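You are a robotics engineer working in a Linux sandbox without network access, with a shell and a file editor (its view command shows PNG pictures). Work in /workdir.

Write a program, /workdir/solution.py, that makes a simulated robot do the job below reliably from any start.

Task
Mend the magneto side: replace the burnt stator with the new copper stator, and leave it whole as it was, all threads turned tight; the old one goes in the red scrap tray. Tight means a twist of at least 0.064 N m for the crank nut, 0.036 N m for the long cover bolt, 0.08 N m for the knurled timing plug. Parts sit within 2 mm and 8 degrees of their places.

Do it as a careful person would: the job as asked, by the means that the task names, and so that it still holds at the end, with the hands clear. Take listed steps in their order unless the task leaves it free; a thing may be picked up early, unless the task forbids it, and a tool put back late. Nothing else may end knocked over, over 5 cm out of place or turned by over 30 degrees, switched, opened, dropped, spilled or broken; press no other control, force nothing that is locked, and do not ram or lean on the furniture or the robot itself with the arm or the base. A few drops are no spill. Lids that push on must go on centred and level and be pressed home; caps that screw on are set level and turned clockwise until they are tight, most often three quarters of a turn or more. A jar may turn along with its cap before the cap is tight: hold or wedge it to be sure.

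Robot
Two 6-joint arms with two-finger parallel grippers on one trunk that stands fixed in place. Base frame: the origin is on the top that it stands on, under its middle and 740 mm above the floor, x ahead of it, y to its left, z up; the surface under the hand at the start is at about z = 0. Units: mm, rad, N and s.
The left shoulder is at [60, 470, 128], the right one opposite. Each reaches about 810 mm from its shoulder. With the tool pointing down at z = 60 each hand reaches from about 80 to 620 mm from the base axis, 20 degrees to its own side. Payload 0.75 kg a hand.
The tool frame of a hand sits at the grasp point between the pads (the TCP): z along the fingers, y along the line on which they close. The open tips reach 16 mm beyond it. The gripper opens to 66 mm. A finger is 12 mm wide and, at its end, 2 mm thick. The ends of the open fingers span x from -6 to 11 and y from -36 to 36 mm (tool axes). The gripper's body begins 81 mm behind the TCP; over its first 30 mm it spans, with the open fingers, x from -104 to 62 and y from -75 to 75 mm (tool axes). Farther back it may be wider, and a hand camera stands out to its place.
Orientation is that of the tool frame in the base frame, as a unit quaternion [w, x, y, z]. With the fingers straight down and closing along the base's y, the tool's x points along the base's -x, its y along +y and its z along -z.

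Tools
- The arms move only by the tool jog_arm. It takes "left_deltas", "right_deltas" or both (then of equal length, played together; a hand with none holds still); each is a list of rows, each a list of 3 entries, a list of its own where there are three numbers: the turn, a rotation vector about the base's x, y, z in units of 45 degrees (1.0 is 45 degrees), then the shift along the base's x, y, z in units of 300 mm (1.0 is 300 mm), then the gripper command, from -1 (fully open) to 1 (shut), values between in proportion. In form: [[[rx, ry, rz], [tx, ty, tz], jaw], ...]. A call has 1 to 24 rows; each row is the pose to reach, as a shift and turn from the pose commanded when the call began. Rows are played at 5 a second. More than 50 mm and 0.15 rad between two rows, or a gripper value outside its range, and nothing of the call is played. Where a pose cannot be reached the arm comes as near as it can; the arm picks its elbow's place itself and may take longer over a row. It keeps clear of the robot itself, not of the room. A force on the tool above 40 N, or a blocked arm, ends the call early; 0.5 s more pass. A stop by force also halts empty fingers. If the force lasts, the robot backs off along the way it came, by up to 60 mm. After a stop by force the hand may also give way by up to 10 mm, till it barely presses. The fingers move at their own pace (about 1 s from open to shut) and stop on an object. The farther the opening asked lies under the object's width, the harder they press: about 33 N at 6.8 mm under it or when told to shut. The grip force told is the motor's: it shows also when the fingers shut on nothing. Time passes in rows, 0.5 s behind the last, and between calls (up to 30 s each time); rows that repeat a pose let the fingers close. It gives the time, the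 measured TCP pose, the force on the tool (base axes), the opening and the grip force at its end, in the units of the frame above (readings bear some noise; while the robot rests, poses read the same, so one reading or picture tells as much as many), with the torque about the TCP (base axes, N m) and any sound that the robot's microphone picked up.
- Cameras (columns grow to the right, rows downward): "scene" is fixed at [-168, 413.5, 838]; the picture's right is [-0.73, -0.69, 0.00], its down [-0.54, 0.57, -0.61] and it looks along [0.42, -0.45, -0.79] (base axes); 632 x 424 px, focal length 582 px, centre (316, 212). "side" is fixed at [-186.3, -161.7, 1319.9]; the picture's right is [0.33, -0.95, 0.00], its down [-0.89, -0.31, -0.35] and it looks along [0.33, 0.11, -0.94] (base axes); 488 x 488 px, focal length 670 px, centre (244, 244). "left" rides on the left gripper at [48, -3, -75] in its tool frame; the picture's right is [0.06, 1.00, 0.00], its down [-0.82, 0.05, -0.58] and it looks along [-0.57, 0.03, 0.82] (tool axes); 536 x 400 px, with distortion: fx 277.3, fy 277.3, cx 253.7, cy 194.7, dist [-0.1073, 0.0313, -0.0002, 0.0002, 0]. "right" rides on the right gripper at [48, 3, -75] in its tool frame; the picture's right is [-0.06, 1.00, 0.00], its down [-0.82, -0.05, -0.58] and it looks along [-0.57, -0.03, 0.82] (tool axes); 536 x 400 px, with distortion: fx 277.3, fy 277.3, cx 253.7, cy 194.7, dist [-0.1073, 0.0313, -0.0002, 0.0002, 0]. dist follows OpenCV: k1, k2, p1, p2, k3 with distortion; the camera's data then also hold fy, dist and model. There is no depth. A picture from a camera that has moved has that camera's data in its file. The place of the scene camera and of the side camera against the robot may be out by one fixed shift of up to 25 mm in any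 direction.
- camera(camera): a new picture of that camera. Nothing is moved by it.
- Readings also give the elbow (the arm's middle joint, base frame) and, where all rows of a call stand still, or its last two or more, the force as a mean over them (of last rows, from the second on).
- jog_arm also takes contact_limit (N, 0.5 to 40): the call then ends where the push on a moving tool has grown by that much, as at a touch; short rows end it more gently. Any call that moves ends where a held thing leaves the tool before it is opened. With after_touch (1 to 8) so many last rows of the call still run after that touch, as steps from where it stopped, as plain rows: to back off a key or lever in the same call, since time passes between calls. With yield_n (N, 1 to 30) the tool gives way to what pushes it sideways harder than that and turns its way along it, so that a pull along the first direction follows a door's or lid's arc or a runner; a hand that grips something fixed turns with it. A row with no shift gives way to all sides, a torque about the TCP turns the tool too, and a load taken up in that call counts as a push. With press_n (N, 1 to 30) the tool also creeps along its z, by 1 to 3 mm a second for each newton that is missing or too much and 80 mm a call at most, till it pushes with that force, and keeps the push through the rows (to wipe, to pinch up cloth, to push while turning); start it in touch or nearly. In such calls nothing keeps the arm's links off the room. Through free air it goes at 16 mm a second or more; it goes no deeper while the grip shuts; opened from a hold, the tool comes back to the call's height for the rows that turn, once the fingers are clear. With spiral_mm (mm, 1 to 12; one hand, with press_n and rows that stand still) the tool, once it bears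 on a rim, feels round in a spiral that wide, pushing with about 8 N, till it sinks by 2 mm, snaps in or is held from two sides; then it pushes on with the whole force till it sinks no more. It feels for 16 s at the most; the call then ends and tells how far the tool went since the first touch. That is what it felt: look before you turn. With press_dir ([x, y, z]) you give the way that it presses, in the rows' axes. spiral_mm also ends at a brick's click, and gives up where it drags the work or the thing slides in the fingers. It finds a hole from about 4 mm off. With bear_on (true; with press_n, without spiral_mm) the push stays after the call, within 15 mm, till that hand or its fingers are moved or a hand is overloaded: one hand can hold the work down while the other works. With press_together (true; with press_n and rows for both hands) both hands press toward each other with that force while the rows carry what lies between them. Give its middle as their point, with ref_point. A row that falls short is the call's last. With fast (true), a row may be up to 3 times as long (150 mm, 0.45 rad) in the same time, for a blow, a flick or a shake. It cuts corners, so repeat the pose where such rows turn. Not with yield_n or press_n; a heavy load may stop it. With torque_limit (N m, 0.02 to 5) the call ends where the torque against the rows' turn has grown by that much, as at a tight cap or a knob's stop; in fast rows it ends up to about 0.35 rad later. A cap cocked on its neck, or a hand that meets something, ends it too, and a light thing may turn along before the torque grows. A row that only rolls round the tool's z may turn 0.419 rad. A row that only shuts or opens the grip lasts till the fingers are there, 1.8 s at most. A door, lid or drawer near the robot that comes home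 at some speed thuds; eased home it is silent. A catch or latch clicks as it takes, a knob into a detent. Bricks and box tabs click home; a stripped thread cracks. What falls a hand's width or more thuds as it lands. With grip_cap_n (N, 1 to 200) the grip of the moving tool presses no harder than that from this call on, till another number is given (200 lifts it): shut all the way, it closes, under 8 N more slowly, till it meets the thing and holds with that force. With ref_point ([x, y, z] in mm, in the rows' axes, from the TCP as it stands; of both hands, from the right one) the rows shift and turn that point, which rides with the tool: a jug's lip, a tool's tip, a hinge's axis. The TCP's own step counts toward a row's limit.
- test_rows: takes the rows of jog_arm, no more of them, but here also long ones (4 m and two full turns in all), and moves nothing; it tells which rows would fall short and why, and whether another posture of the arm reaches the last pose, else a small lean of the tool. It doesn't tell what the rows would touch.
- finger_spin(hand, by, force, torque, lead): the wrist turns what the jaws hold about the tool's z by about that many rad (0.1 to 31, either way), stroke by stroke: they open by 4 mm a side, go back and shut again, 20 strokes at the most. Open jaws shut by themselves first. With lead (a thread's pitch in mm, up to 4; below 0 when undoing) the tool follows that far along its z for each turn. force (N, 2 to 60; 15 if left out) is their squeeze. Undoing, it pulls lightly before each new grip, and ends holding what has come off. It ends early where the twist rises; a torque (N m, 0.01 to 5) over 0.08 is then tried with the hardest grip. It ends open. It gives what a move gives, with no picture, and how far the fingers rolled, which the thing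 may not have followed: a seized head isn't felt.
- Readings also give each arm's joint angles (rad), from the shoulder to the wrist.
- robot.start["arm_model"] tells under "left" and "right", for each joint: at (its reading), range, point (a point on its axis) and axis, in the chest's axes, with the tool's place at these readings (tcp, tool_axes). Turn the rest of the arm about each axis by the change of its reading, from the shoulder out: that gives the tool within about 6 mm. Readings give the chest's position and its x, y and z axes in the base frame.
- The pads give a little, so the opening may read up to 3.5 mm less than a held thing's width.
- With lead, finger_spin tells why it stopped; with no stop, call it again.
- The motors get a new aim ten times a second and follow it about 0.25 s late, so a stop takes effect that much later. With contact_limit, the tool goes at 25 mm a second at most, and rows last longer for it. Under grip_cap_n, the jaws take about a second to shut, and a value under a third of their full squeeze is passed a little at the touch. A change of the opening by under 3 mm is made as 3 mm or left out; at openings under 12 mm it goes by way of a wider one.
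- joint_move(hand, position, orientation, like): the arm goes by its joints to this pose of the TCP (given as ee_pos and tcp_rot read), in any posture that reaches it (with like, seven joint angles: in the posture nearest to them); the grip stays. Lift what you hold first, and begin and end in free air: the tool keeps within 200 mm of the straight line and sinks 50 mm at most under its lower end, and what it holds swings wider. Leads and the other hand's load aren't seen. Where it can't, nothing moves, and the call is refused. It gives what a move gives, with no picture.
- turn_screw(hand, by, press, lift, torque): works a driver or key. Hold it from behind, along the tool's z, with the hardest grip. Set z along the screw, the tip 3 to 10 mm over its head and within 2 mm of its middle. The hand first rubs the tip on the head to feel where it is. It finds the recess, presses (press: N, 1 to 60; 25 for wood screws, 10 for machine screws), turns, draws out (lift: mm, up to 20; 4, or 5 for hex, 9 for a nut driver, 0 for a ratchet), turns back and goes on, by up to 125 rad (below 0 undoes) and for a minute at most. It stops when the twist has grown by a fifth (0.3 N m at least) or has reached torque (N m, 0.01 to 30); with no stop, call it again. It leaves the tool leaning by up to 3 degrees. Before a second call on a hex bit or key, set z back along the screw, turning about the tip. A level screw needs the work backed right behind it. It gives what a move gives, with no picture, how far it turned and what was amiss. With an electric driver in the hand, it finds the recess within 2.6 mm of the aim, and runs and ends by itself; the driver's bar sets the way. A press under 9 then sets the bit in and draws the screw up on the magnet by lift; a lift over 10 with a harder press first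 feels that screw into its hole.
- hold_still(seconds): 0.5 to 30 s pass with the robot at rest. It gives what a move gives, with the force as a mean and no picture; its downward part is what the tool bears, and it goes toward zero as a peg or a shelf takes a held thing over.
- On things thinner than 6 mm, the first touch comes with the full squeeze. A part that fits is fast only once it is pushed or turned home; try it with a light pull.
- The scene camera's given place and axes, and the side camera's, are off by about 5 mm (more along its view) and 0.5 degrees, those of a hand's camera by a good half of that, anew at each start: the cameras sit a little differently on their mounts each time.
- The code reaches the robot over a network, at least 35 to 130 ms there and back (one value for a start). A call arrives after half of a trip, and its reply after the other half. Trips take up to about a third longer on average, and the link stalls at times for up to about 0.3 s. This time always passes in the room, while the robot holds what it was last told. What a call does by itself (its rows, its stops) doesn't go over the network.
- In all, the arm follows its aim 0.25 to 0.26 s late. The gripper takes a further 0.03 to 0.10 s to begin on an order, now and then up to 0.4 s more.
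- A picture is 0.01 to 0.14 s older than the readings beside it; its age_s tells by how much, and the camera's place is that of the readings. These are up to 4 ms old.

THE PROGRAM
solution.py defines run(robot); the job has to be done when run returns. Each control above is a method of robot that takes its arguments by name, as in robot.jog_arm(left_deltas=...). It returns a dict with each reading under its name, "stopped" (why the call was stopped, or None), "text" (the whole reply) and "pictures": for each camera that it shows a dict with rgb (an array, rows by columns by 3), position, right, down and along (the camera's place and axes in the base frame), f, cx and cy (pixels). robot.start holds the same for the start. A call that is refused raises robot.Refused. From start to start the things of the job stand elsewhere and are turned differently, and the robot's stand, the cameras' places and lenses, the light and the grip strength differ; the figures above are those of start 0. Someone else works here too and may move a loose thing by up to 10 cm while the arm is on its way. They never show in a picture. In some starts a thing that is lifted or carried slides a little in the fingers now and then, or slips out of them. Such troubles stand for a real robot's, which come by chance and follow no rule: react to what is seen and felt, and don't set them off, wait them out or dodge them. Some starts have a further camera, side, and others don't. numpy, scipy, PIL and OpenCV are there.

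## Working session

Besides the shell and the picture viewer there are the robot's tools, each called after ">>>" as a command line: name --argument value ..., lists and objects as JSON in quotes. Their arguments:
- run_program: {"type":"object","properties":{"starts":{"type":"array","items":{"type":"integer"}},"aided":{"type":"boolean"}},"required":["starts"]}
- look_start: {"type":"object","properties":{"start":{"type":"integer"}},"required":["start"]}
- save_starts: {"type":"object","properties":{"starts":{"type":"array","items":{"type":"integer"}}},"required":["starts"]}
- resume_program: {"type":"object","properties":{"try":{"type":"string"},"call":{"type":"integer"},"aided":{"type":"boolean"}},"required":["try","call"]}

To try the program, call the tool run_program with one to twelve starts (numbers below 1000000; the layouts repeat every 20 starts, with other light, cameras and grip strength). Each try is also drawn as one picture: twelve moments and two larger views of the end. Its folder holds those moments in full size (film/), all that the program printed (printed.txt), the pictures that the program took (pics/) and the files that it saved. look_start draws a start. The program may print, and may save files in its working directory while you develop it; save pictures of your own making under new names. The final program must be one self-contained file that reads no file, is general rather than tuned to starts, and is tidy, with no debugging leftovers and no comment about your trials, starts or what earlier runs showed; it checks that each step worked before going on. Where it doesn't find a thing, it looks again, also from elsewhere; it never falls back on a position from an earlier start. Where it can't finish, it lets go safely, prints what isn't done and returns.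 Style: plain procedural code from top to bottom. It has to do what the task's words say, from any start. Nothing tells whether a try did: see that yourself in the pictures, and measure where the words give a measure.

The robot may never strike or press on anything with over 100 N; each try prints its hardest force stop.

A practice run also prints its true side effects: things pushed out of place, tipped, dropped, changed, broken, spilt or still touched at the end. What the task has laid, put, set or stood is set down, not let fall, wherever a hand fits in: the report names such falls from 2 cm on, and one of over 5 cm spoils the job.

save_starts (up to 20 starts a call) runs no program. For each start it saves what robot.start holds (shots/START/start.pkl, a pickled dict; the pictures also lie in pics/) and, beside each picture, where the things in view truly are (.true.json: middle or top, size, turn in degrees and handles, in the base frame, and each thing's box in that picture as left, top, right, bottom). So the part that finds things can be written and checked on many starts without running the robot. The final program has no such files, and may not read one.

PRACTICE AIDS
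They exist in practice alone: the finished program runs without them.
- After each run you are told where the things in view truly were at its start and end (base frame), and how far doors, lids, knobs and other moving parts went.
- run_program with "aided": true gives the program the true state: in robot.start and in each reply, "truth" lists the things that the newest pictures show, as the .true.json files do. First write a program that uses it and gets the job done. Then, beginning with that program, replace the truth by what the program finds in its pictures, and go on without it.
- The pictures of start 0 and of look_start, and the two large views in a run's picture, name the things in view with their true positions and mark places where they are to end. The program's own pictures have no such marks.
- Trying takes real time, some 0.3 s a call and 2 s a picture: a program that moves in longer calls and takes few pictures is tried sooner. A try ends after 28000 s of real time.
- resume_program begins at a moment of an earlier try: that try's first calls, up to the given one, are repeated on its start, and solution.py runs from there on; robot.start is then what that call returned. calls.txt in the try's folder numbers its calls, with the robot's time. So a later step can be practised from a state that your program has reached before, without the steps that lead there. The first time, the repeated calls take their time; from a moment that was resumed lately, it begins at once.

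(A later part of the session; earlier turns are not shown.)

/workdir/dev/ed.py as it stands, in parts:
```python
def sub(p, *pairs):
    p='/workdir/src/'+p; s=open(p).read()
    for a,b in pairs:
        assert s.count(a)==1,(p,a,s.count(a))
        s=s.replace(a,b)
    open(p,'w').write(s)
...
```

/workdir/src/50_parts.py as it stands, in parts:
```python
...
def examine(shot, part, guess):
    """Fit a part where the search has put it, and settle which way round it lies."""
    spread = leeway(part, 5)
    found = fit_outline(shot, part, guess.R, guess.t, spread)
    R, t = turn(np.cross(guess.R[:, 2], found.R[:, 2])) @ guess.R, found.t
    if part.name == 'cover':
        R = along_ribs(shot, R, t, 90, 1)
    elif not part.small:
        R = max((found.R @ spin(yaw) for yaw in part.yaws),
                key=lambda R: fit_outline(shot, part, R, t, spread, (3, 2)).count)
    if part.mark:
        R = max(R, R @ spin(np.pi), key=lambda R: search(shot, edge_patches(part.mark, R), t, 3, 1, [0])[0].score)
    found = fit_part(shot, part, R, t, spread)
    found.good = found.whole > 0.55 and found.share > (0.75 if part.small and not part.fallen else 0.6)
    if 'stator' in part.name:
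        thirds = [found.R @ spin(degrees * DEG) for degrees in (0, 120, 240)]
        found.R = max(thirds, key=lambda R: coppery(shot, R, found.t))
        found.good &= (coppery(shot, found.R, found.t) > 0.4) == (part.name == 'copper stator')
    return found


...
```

```bash
cd /workdir; cat src/20_arm.py; cat src/45_bench.py
```

```text
# ---------------------------------------------------------------- arm model

JOINTS = [0, 1, 3, 4, 5, 6]
ROLL_END = 2.7
POLE_RADIUS = 24
# Calibration: joint offsets, camera shift, camera turn, give under gravity, shift of the arm.
OFFSETS, LENS_SHIFT, LENS_TURN, GIVE, SHIFT = (slice(a, b) for a, b in ((0, 6), (6, 9), (9, 12), (12, 15), (15, 18)))
CALIBRATION_SPREAD = np.array([.02, .015, .015, .05, .05, .05] + [3] * 3 + [.005] * 3 + [.015] * 3 + [30, 30, 3])


def make_arm(start, name):
    """All that is kept about one arm, beginning with its nominal model in the base frame."""
    model, picture = start['arm_model'][name], start['pictures'][name]
    chest, middle = nearest_rotation(np.array(start['chest axes']).T), np.array(start['chest position'])
    axes = np.array(model['axis'])[JOINTS] @ chest.T
    tool = from_quaternion(start[name + '_tcp_rot'])
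    lens_R, lens_t = camera_place(picture)
    return Record(name=name, side=1 if name == 'left' else -1, zero=np.array(model['at'])[JOINTS],
                  points=np.array(model['point'])[JOINTS] @ chest.T + middle,
                  axes=axes / np.linalg.norm(axes, axis=1)[:, None],
                  tcp=chest @ model['tcp'] + middle, tool=chest @ nearest_rotation(np.array(model['tool_axes']).T),
                  lens_R=tool.T @ lens_R, lens_t=(lens_t - start[name + '_ee_pos']) @ tool,
                  calibration=np.zeros(18), expected=np.zeros(18), spread=CALIBRATION_SPREAD.copy(), views=[],
                  jaw=-1.0, load=0.0, held=None, parked=False)


def forward(arm, q):
    """The nominal TCP, tool axes and Jacobian in the base frame."""
    R, t, axes, points = np.eye(3), np.zeros(3), [], []
    for axis, point, angle in zip(arm.axes, arm.points, q - arm.zero):
        axes.append(R @ axis)
        points.append(R @ point + t)
        R = R @ turn(axis * angle)
        t = points[-1] - R @ point
    p, axes = R @ arm.tcp + t, np.array(axes)
    return p, R @ arm.tool, np.vstack([np.cross(axes, p - np.array(points)).T, axes.T])


def weight_levers(arm, q):
    """How strongly the hand's weight turns each joint; about 1 at the shoulder of a stretched arm."""
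    _, R, J = forward(arm, q)
    return (J[2] + np.cross(J[3:].T, -130 * R[:, 2])[:, 2]) / 500


def joint_errors(arm, q, calibration):
    at_shoulder, at_elbow, at_wrist = calibration[GIVE]
    return calibration[OFFSETS] + weight_levers(arm, q) * [0, at_shoulder, at_elbow, at_wrist, at_wrist, 0]


def pose(arm, q=None, calibration=None):
    """Where the tool truly is at these readings."""
    q = arm.q if q is None else q
    calibration = arm.calibration if calibration is None else calibration
    p, R, _ = forward(arm, q + joint_errors(arm, q, calibration))
    return (p - world.origin) @ world.axes - calibration[SHIFT], world.axes.T @ R


def lens_pose(arm, q, calibration):
    p, R = pose(arm, q, calibration)
    return R @ turn(calibration[LENS_TURN]) @ arm.lens_R, p + R @ (arm.lens_t + calibration[LENS_SHIFT])


def readings_for(arm, p, R, near=None):
    """The joint readings at which the tool truly has this pose."""
    p, R = world.axes @ (p + arm.calibration[SHIFT]) + world.origin, world.axes @ R
    q = (arm.q if near is None else near) + arm.calibration[OFFSETS]
    scale = np.array([1 / 300] * 3 + [1] * 3)
    for _ in range(60):
        at, axes, J = forward(arm, q)
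        miss, J = np.r_[p - at, turn_vector(R @ axes.T)] * scale, J * scale[:, None]
        if np.abs(miss).max() < 1e-6:
            break
        step = np.linalg.solve(J.T @ J + 1e-6 * np.eye(6), J.T @ miss)
        q = q + step * min(1, 0.3 / np.abs(step).max())
    else:
        raise Stuck(f'the {arm.name} arm cannot reach a place that it needs')
    q = q - joint_errors(arm, q - arm.calibration[OFFSETS], arm.calibration)
    return np.r_[q[:5], wrap(q[5])]


def shoulder(arm):
    return ((arm.points[0] - world.origin) @ world.axes - arm.calibration[SHIFT]) * FLAT


def pole():
    """The foot of the trunk's pole."""
    shifts = [arm.calibration[SHIFT] for arm in world.arms if arm.views] or [np.zeros(3)]
    return (-world.origin @ world.axes - np.mean(shifts, 0)) * FLAT


def reach(arm, p):
    return span(p - shoulder(arm))


def nearest_arm(p):
    return min(world.arms, key=lambda arm: reach(arm, p))


def upright(arm, p, angle=0.0):
    """Tool axes that point straight down at p with the last joint at about this angle."""
    return spin(heading(p - shoulder(arm)) + arm.side * (angle - arm.calibration[5])) @ DOWN


def stretch(arm, p, R):
    """The distance from the shoulder to the wrist, which is about 604 mm with the elbow straight."""
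    return np.linalg.norm(p - 196 * R[:, 2] - shoulder(arm) - 128 * UP)


def body_corners(p, R):
    """The outermost points of the gripper's rails, camera and rear box."""
    rows = ((-104, 22), (-70, 22), (-32, 76), (32, 76), (64, 20))
    return np.array([[x, y, -110] for x, half in rows for y in (-half, 0, half)]) @ R.T + p


def finger_corners(p, R, opening):
    """Points on the outer edges of the fingers, which widen toward their roots."""
    return np.array([[x, way * (opening / 2 + 2 + 0.435 * up), 16 - up] for way in (-1, 1)
                     for up in (0, 10, 25, 42, 60, 80) for x in (-2 - 0.35 * up, 8 + 0.2 * up)]) @ R.T + p


def clears_pole(p, R):
    return span((body_corners(p, R) - pole()).T).min() > POLE_RADIUS + 14


# ---------------------------------------------------------------- arm control

def call(control, **arguments):
    """Use a control of the robot and take in the readings that it gives."""
    reply = getattr(world.robot, control)(**arguments)
    if 'left_ee_pos' in reply:
        take_readings(reply)
    world.snapped |= 'snap' in reply['text']
    return reply


def take_readings(reply):
    """The joint angles read coarsely, so the finer tool pose is used to refine them."""
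    trust = np.array([12.0] * 3 + [1000.0] * 3)
    for arm in world.arms:
        q = np.array(reply[arm.name + '_joint angles'])[JOINTS]
        p, R, J = forward(arm, q)
        read = from_quaternion(reply[arm.name + '_tcp_rot'])
        miss, J = np.r_[reply[arm.name + '_ee_pos'] - p, turn_vector(read @ R.T)] * trust, J * trust[:, None]
        arm.q = q + np.linalg.solve(J.T @ J + 2500 ** 2 * np.eye(6), J.T @ miss)
        arm.width = reply[arm.name + '_grip_width']


def play(arm, q):
    """How far a command must lead each joint to move it down and up, and how far the joint sags."""
    levers = weight_levers(arm, q)
    out = -levers[1]
    sag = np.array([0, 15 * out, 8, 0, 0, 0]) / 1000 - levers * arm.load / 300 * [0, 1, 1, 1, 1, 0]
    return np.array([2, 18 * out, 8, 0, 1, 0]) / 1000, np.array([2, 11 * out, 7, 0, 1, 0]) / 1000, sag


def swing(arm, q):
    """Go to these readings by the joints. This also makes the commanded pose known again."""
    aim = q - play(arm, q)[2]
    p, R, _ = forward(arm, aim)
    call('joint_move', hand=arm.name, position=p.tolist(), orientation=quaternion(R).tolist(),
         like=np.insert(aim, 2, 0).tolist())
    arm.aim, arm.parked = aim, False


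def jog(arm, steps, end, **options):
    """Play (turn, shift) steps that end at the joint command `end`. After a stop, relax in place."""
    rows = [[(w / (np.pi / 4)).tolist(), (shift / 300).tolist(), arm.jaw] for w, shift in steps]
    reply = call('jog_arm', **{arm.name + '_deltas': rows}, **options)
    arm.aim, arm.parked = end, False
    if 'out of reach' in reply['text']:
        reply = {**reply, 'stopped': 'out of reach'}
    if reply['stopped']:
        arm.aim = arm.q
        try:
            swing(arm, arm.q)
        except world.robot.Refused:
            pass
    if arm.held and arm.width < arm.held.widths[0] - 1.5:
        raise Lost(f'the {arm.held.name} left the fingers')
    return reply


def send(arm, aims, **options):
    """Command the joints through these aims, in rows of an allowed length."""
    path, last = [], arm.aim
    for aim in aims:
        (p0, R0, _), (p1, R1, _) = forward(arm, last), forward(arm, aim)
        count = int(max(np.linalg.norm(p1 - p0) / 46, np.linalg.norm(turn_vector(R1 @ R0.T)) / 0.14)) + 1
        path += [last + (aim - last) * (i + 1) / count for i in range(count)]
        last = aim
    for first in range(0, len(path), 20):
        p0, R0, _ = forward(arm, arm.aim)
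        part = path[first:first + 20]
        steps = [(turn_vector(R @ R0.T), p - p0) for p, R, _ in (forward(arm, aim) for aim in part)]
        reply = jog(arm, steps, part[-1], **options)
        if reply['stopped']:
            break
    return reply


def glide(arm, p, R, step=35.0):
    """Move straight to a pose, but round the pole. The commands lead each joint by its friction."""
    p0, R0 = pose(arm)
    tilt, rolled = np.cross(R0[:, 2], R[:, 2]), readings_for(arm, p, R)[5] - arm.q[5]
    tilt /= np.sinc(np.arccos(min(R0[:, 2] @ R[:, 2], 1)) / np.pi)
    count = int(max(np.linalg.norm(p - p0), 300 * np.linalg.norm(tilt), 300 * abs(rolled)) / step) + 1
    at = q = arm.q
    lead, aims = arm.aim - at + play(arm, at)[2], []
    for share in np.arange(1, count + 1) / count:
        point = p0 + (p - p0) * share
        for swerve in range(0, 60, 10):
            q = readings_for(arm, point + polar(swerve, heading(point - pole()) / DEG), turn(tilt * share) @ R0, q)
            q[5] = arm.q[5] + rolled * share
            if share == 1 or span(p - p0) < 50 or clears_pole(*pose(arm, q)):
                break
        down, up, sag = play(arm, q)
        moves = np.abs(q - at) > 0.001
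        lead = np.where(moves, np.where(q > at, up, -down), lead / 2)
        at = np.where(moves, q, at)
        aims.append(at + lead - sag)
    return send(arm, aims + [aims[-1], at + lead / 2 - sag])


def settle(arm, p, R, within=0.7, height_within=1.0):
    """Close in on a pose, as far as may be by the free-running wrist. False if it is worth another go.

    What counts is the place of the TCP or, if a part is held, of the middle of its underside.
    """
    more, last, bias, to_tip = np.zeros(6), np.zeros(6), np.zeros(6), np.eye(6)
    if arm.held:
        to_tip[:3, 3:] = np.cross(np.eye(3), -world.axes @ R @ arm.held.grip.R.T @ arm.held.grip.p).T
    for _ in range(12):
        q, (p0, R0) = arm.q, pose(arm)
        miss = to_tip @ np.r_[world.axes @ (p - p0), world.axes @ turn_vector(R @ R0.T)]
        if span(miss) < within and abs(miss[2]) < height_within and np.linalg.norm(miss[3:]) < 0.75 * DEG:
            return True
        wanted, J = readings_for(arm, p, R) - q, to_tip @ forward(arm, q)[2]
        moves = (np.arange(6) == 0) & (np.abs(wanted) > 0.0015)
        weights = np.array([1, 1, 0, 70, 70, 70])
        rest = miss - J @ (wanted * moves)
        trim = np.linalg.lstsq(J[:, 3:] * weights[:, None], rest * weights, rcond=None)[0]
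        rest = rest - J[:, 3:] @ trim
        if abs(rest[2]) > 0.9 * height_within or np.linalg.norm(rest[3:]) > 0.5 * DEG:
            moves[1:3], trim = np.abs(wanted[1:3]) > 0.001, wanted[3:]
        down, up, sag = play(arm, q)
        more = np.where(moves & (wanted * last > 0), more + 0.002 * (np.abs(wanted) > 0.6 * np.abs(last)), 0)
        last = wanted * moves
        friction = np.maximum(np.where(wanted > 0, up, down) - [.0005, .003, .003, 0, 0, 0], 0)
        lead = np.sign(last) * (friction + more * [0.5, 1, 1, 0, 0, 0])
        goal = q + 0.6 * last + np.r_[0, 0, 0, trim]
        if send(arm, [goal - sag + bias + lead] * 2 + [goal - sag + bias + 0.4 * lead] * 2)['stopped']:
            return True
        bias[3:] = np.clip(bias[3:] + 0.25 * np.clip(goal - arm.q, -0.008, 0.008)[3:], -0.006, 0.006)
    return span(miss) < 1.5 * within


def go(arm, p, R, **tolerances):
    """Move to a pose and close in on it. False if something is in the way."""
    for _ in range(2):
        if glide(arm, p, R)['stopped'] or settle(arm, p, R, **tolerances):
            break
    return np.linalg.norm(p - pose(arm)[0]) < 5


def rise(arm, by):
    p, R = pose(arm)
    return glide(arm, p + by * UP, R, 20)


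def lower(arm, p, R, depth):
    """Step down until something bears the tool, at most this far below p. Gives the height above p."""
    rates = np.linalg.solve(forward(arm, arm.q)[2], np.r_[UP, 0, 0, 0])
    step = np.clip(0.01 / np.abs(rates[1:3]).max(), 2, 4)
    for z in np.arange(pose(arm)[0][2] - step, p[2] - depth - step, -step):
        reply = glide(arm, p * FLAT + z * UP, R)
        if reply['stopped'] or pose(arm)[0][2] > z + step * (0.5 if reply[arm.name + '_force'][2] > 12 else 1):
            break
    return pose(arm)[0][2] - p[2]


def press(arm, q, newtons):
    """Lean on the joints from these readings, so that the tool pushes down with about this force."""
    aim = q - play(arm, q)[2] - forward(arm, q)[2][2] * newtons / 150e3
    return send(arm, [arm.aim + (aim - arm.aim) * share for share in (0.3, 0.6, 1, 1, 1)])


def roll(arm, angle, pace=0.4, **options):
    """Turn only the last joint, to this angle."""
    change = angle - arm.aim[5]
    count = int(abs(change) / pace) + 1
    axis, start = forward(arm, arm.aim)[2][3:, 5], arm.aim
    for first in range(0, count, 24):
        rows = range(1, min(24, count - first) + 1)
        steps = [(axis * change * row / count, np.zeros(3)) for row in rows]
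        reply = jog(arm, steps, np.r_[start[:5], start[5] + change * (first + rows[-1]) / count], **options)
        if reply['stopped']:
            break
    return reply


def jaws(arm, width, **options):
    """Open the fingers to this width; 0 shuts them."""
    arm.jaw = float(np.clip(1 - width / 33, -1, 1))
    return jog(arm, [(np.zeros(3), np.zeros(3))], arm.aim, **options)


# ---------------------------------------------------------------- the bench, and ways across it

CELL, CELLS = 5, 150
GRID = level_grid(np.zeros(2), CELLS, CELL, 0)
CRANK = np.zeros(3)
FIXED_POSTS = CASE_POSTS + OPEN_POSTS[1:] + [(*at, 6, 50, 70) for at in DOWELS]
WORK_AREA = (GRID[..., 0] < 410) & (np.abs(GRID[..., 1] + 40) < 620)
FROM_ENGINE = np.float32(np.maximum(beyond_case(GRID), 0))


def distance_from(mask):
    return cv2.distanceTransform((~mask).astype(np.uint8), cv2.DIST_L2, 5) * CELL


def around(middle):
    """The distance of each cell of the map from a place."""
    return span((GRID - middle).T).T


def off_way(point, end):
    """How far a point lies beside the straight way from the crank to an end. Either may be the whole map."""
    share = np.clip((point * end * FLAT).sum(-1) / ((end * end * FLAT).sum(-1) + 1), 0, 1)
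    return span((point - share[..., None] * end).T).T


def on_map(values, points):
    return sample(values, points[..., 1::-1] / CELL + CELLS)


def map_bench(shots):
    """Map how far each place lies from any thing (room) and from tall things (headroom)."""
    tint, weight = 0, 1e-9
    for shot in shots:
        shot.R, shot.t = lens_pose(shot.arm, shot.q, shot.arm.calibration)
        pixels = project(shot, GRID)
        share = sample(shot.clear, pixels) * (shot.t[2] / np.linalg.norm(GRID - shot.t, axis=2)) ** 10
        tint, weight = tint + sample(shot.tint, pixels) * share[..., None], weight + share
    red, blue = cv2.GaussianBlur(tint / weight[..., None], (0, 0), 1).transpose(2, 0, 1)
    grey = (blue + 0.25 * red > 0.06) & (red < 0.45) | (weight < 1e-3)
    bases = np.any([around(shoulder(arm)) < 110 for arm in world.arms], 0)
    ahead = (GRID - pole()) @ world.axes[0] > 40
    large = distance_from(~(grey & ahead & (FROM_ENGINE > 20))) > 45
    tall = (distance_from(large) < 46) | bases | (around(pole()) < POLE_RADIUS) | ~WORK_AREA
    world.stains, world.headroom = cv2.GaussianBlur(red, (0, 0), 4), distance_from(tall)
    world.room = distance_from(grey | (red - 0.5 * blue > 0.24) | (FROM_ENGINE < 10) | tall)


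def crowding(p, R, part):
    """How much the hand is hemmed in at this pose by things other than the part: 0 when it is well clear."""
    points = np.vstack([finger_corners(p, R, part.opening), body_corners(p + 30 * R[:, 2], R)])
    z = points[:, 2]
    posts = [(*other.t[:2], radius, 0, other.t[2] + top) for other in other_parts(part)
             if other.placed or other.mounted for radius, top in other.tiers]
    gaps = [np.maximum(span((points - [x, y, 0]).T) - radius, z - top) for x, y, radius, _, top in posts + FIXED_POSTS]
    gaps += [np.maximum(beyond_case(points), z - 45), np.maximum(np.abs(span(points.T) - 70) - 3, z - 60)]
    unknown = np.maximum(on_map(world.room, points), z - 55)
    return (ramp(np.min(gaps + [unknown], 0), 6, -6).sum() / 2 + 3 * ramp(np.array(gaps), 1, -3).sum()
            + 4 * ramp(on_map(world.headroom, points).min(), 30, 0))


def plan_spots(arm, parts, ways):
    """Places for these parts in turn: near the engine, with room for the hand and away from where others pass."""
    margin = np.minimum(world.headroom - 105, 480 - around(shoulder(arm)))
    long_way = 0.03 * around(CRANK) + 10 * ramp(off_way(world.tray, GRID), 150, 80)
    drawbacks = 20 * np.maximum(world.stains, 0) + 5 * ramp(world.room, 110, 40)
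    plan = Record(arm=arm, spots=[], merit=-0.05 * reach(arm, CRANK))
    for part in parts:
        fits = np.minimum(margin, world.room - max(part.radius + 10, 40))
        merit = -drawbacks - long_way * part.care
        for other, spot in plan.spots:
            apart = max(other.radius + part.radius + 25, other.radius + 50, part.radius + 50)
            fits = np.minimum(fits, around(spot) - apart)
            merit -= 0.15 * other.top * ramp(off_way(spot, GRID), other.radius + 60, other.radius)
            merit -= 8 * (abs(other.top - part.top) > 50) * ramp(around(spot), apart + 70, apart)
        for end in ways + [spot for _, spot in plan.spots]:
            merit -= 0.15 * part.top * ramp(off_way(GRID, end), part.radius + 60, part.radius)
        merit += np.minimum(fits, 15) + 2 * np.minimum(fits, 0)
        best = np.unravel_index(merit.argmax(), merit.shape)
        plan.spots.append((part, GRID[best]))
        plan.merit += merit[best] if fits[best] > -12 else -np.inf
    return plan


def choose_spots(parts, ways):
    """Settle which arm works at the crank and where it puts the parts that are to go back."""
    arms = [arm for arm in world.arms if reach(arm, CRANK) < 505 or arm is nearest_arm(CRANK)]
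    plans = [plan_spots(arm, order, ways) for arm in arms for order in permutations(parts)]
    plan = max(plans, key=lambda plan: plan.merit)
    if plan.merit == -np.inf:
        raise Stuck('there is no room on the bench for the parts')
    world.arm = plan.arm
    for part, spot in plan.spots:
        part.spot = spot
    note('spots', plan.arm.name, plan.merit, *[f'{part.name} {spot[:2]}' for part, spot in plan.spots])


def detour(arm, start, end):
    """The places to pass between two places so as to keep away from tall things: none or one."""
    def cost(*places):
        legs = [(on_map(world.headroom, np.linspace(a, b, 20)), span(b - a)) for a, b in zip(places, places[1:])]
        return sum(length * np.mean(1 + (np.maximum(125 - gaps, 0) / 15) ** 2) for gaps, length in legs)

    limit = max(reach(arm, start), reach(arm, end))
    vias = level_grid((start + end) / 2, 4, 40, end[2]).reshape(-1, 3)
    ways = [[]] + [[via] for via in vias if 200 < reach(arm, via) < limit]
    return min(ways, key=lambda way: cost(start, *way, end) + 60 * len(way))


def hang(part, R):
    """How far a part that is so turned reaches below its origin."""
    return part.radius * span(R[:, 2]) + part.top * max(-R[2, 2], 0)


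def clear_height(part, R):
    """The height at which a tool that is so turned carries the part over all low things."""
    axes = R @ part.grip.R.T
    return 118 + max(part.overhang + hang(part, axes) + axes[2] @ part.grip.p, 16)


def travel(arm, p, R):
    """Rise above all low things, cross over to a pose and come down to it. Ends where something is in the way."""
    for other in world.arms:
        if other is not arm:
            park(other)
    here, axes = pose(arm)
    legs = [(p, R, 35)]
    if span(p - here) > 12:
        z = max(clear_height(arm.held, axes), clear_height(arm.held, R)) if arm.held else 180
        start, above = (at * FLAT + max(z, at[2]) * UP for at in (here, p))
        rolled = readings_for(arm, p, R)[5]
        legs = ([(start, leaning(arm, start, axes), 25)] * int(here[2] < z - 3)
                + [(via, leaning(arm, via, upright(arm, via, rolled)), 35) for via in detour(arm, start, above)]
                + [(above, leaning(arm, above, R), 35)] * int(above[2] > p[2] + 10) + legs)
    for leg in legs:
        if glide(arm, *leg)['stopped']:
            break


def park(arm):
    if not arm.parked:
        p = shoulder(arm) + polar(240, 0, 320) @ world.axes
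        here, axes = pose(arm)
        if here[2] < 170:
            glide(arm, here * FLAT + 180 * UP, leaning(arm, here * FLAT + 180 * UP, axes), 25)
        for via in detour(arm, pose(arm)[0], p) + [p]:
            glide(arm, via, leaning(arm, via, upright(arm, via)), 45)
        arm.parked = True


def look_at(arm, target, distance, angle, retreat):
    """A picture of a place from above. Where the hand has no room, it is taken from nearer to the retreat."""
    for share in np.linspace(0, 1, 9):
        for more in (0, 0.6, -0.6, 1.2, -1.2, 1.8, -1.8):
            aim = target + (retreat - target) * share
            p, R = view_pose(arm, aim, distance, np.clip(angle + more, -ROLL_END, ROLL_END))
            fits = on_map(world.headroom, body_corners(p, R)).min() > 10 and clears_pole(p, R)
            if fits and reach(arm, p) > 190 and stretch(arm, p, R) < 590:
                travel(arm, p, R)
                return shoot(arm)
    return shoot(arm)
```

```bash
cd /workdir; awk -F'[][ ]+' '$2>=592 && $2<=606' runs/076_start523/log.txt | cut -c1-200; echo; awk -F'[][ ]+' '$2>=722 && $2<=745' runs/076_start525/log.txt | cut -c1-200; echo; awk -F'[][ ]+' '$2>=665 && $2<=682' runs/076_start530/log.txt | cut -c1-200; cat src/90_dev.py
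```

```text
[592 954]  again [0.48 0.43 0.05] 1.0 t 0 0.95 0.95
[598 962] STOP stopped in row 1 (right hand): the force on the tool passed its limit at 40 N (the readings are from after the
[599 963] shut crank nut 16.2 [-228.89  -95.86   17.12] T[-232, -98, 6] y120 t1
[600 963]  hold crank nut [ 0.55 -0.01  0.05] [0.   0.01 1.17] 0.93 0.68 T[-232, -98, 6] y120 t1

[733 1222] STOP stopped in row 2 (left hand): the held thing left the tool; the commanded pose is now the measured one
[743 1235]  twist 0.13 0.06 9.2 114.99
[744 1236]  twist 0.2 0.09 9.2 114.82
[745 1237] tight cover bolt left -0.2 T[71, -38, 94] y168 t0 T[-3, 80, 88] y150 t0 T[-68, -42, 94] y167 t0

[669 1136]  hold cover [ 0.17 -0.01  0.1 ] [-0.04  0.33 -0.4 ] 0.89 0.49 T[-2, 9, 164] y0 t0
[673 1142]  over cover [  1.38   0.86 157.55] T[0, 9, 106] y-1 t0
[673 1142]  rests cover -0.4 [  1.38   0.86 157.55] T[0, 9, 106] y-1 t0
[674 1143] heard: thud
[679 1147]  lies cover [ 0.14 -1.03 -0.01] [-0.07 -0.06  0.7 ] 0.91 0.74 T[-1, 8, 94] y0 t0
[679 1147] == tighten the cover bolts

# ==== development only
import pickle, sys, os, traceback, zlib
np.set_printoptions(precision=2, suppress=True, linewidth=200)
DEV = Record(calls=0, truth=None, clock=0, out=None, last=None)
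def note(*a):
    print('[%d %.0f]' % (DEV.calls, DEV.clock), *[round(float(x), 2) if isinstance(x, (float, np.floating)) else x for x in a], file=DEV.out, flush=True)
def dev_load(folder):
    out = []
    with open(folder + '/rec.pkl', 'rb') as f:
        while True:
            try: out.append(pickle.load(f))
            except EOFError: return out
class DevEnd(BaseException): pass
class DevRobot:
    def __init__(self, robot, resume=None):
        self.robot = robot; self.old = dev_load('/workdir/runs/' + resume[0])[:resume[1] + 1] if resume else []
        self.Refused = robot.Refused if robot else type('Refused', (Exception,), {})
        self.f = open('rec.pkl', 'wb') if robot else None
        self.start = self.old[0][2] if resume else robot.start
        DEV.calls = 0; DEV.truth = self.start.get('truth'); DEV.crank = ([np.array(t['centre']) * FLAT for t in DEV.truth or [] if 'plug' in t['name']] + [None])[0]
        if robot: pickle.dump(('start', {}, self.start), self.f)
    def __getattr__(self, name):
        def f(**k):
            DEV.calls += 1
            if DEV.calls < len(self.old):
                n, k, r = self.old[DEV.calls]
                if n != name: raise RuntimeError('replay differs at %d: %s for %s' % (DEV.calls, name, n))
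            elif self.robot is None: raise DevEnd()
            else:
                try: r = getattr(self.robot, name)(**k)
                except self.Refused as e: r = {'refused': str(e)}
            if self.f: pickle.dump((name, k, r), self.f); self.f.flush()
            if 'refused' in r: note('REFUSED', name, r['refused']); raise self.Refused(r['refused'])
            DEV.truth = r.get('truth', DEV.truth); DEV.clock = r.get('clock', DEV.clock); DEV.last = r
            if r.get('stopped') and 'torque' not in r['stopped']: note('STOP', r['stopped'][:110])
            for l in r['text'].split('\n'):
                if 'heard' in l or 'out of reach' in l or 'leant' in l: note(l[:150])
            return r
        return f
def true(name):
    if DEV.crank is None: return ''
    return ' '.join('T%s y%d t%d' % (np.round(np.array(t['centre']) - DEV.crank).astype(int).tolist(), wrap(t['yaw'] + 90, 360), t['tilt']) for t in DEV.truth or [] if name.split()[-1] in t['name'] and name.split()[0] in t['name'] and 'centre' in t and not (name == 'cover' and 'bolt' in t['name']))
real_run = run
def run(robot):
    DEV.out = open('log.txt', 'w')
    try: real_run(DevRobot(robot, RESUME))
    except Exception: traceback.print_exc(file=DEV.out); print('CRASH', traceback.format_exc()[-300:])
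```

```bash
cd /workdir; cat > /tmp/w/e.py <<'EOF'
exec(open('dev/ed.py').read())
sub('50_parts.py',
("""    found.good = found.whole > 0.55 and found.share > (0.75 if part.small and not part.fallen else 0.6)
""",
"""    if_standing, if_fallen = (0.75, 0.6) if part.small else (0.6, 0.7)
    found.good = found.whole > 0.55 and found.share > (if_fallen if part.fallen else if_standing)
"""))
EOF
python /tmp/w/e.py; ./final.sh; cp solution.py /tmp/final_077.py; cat src/10_head.py
```

```text
1931 solution.py
"""Replace the burnt stator on the magneto side of the engine.

Each arm is first calibrated against the engine with its hand camera. Then the bolts, cover, nut,
washer and flywheel come off and are parked on free bench, the stators are swapped, and all goes
back in reverse order, with the twist of every thread measured.

Places are in the engine's frame: the origin is on the crank axis at the height of the bench, z is
up and the sprocket lies toward -y. Lengths are in mm; angles are in rad unless said otherwise.
"""
from itertools import permutations, product
from types import SimpleNamespace as Record

import cv2
import numpy as np

UP = np.array([0.0, 0.0, 1.0])
FLAT = np.array([1.0, 1.0, 0.0])
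DOWN = np.diag([-1.0, 1.0, -1.0])
DEG = np.pi / 180

world = Record()


class Stuck(Exception):
    """The job cannot be carried on."""


class Lost(Exception):
    """A part is no longer where it was thought to be, and has to be picked up anew."""


# ---------------------------------------------------------------- geometry

def turn(vector):
    """The rotation matrix of a rotation vector."""
    return cv2.Rodrigues(np.array(vector, float))[0]


def quaternion(R):
    """The unit quaternion [w, x, y, z] of a rotation matrix."""
    skew = [R[2, 1] - R[1, 2], R[0, 2] - R[2, 0], R[1, 0] - R[0, 1]]
    table = np.empty((4, 4))
    table[0, 0] = 1 + np.trace(R)
    table[0, 1:] = table[1:, 0] = skew
    table[1:, 1:] = R + R.T + (1 - np.trace(R)) * np.eye(3)
    row = table[np.argmax(np.diag(table))]
    return row / np.linalg.norm(row) * (1 if row[0] >= 0 else -1)


def turn_vector(R):
    """The rotation vector of a rotation matrix."""
    w, *axis = quaternion(R)
    size = np.linalg.norm(axis)
    return np.array(axis) * 2 * np.arctan2(size, w) / max(size, 1e-12)


def from_quaternion(wxyz):
    size = np.linalg.norm(wxyz[1:])
    return turn(np.array(wxyz[1:]) * 2 * np.arctan2(size, wxyz[0]) / max(size, 1e-12))


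def nearest_rotation(matrix):
    u, _, vt = np.linalg.svd(matrix)
    return u @ vt


def spin(angle):
    return turn(angle * UP)


def heading(vector):
    return np.arctan2(vector[1], vector[0])


def wrap(angle, period=2 * np.pi):
    return (angle + period / 2) % period - period / 2


def polar(radius, degrees, z=0.0):
    return np.array([radius * np.cos(degrees * DEG), radius * np.sin(degrees * DEG), z])


def span(vector):
    """The level length of a vector."""
    return np.hypot(vector[0], vector[1])


def ramp(value, low, high):
    return np.clip((value - low) / (high - low), 0, 1)
```

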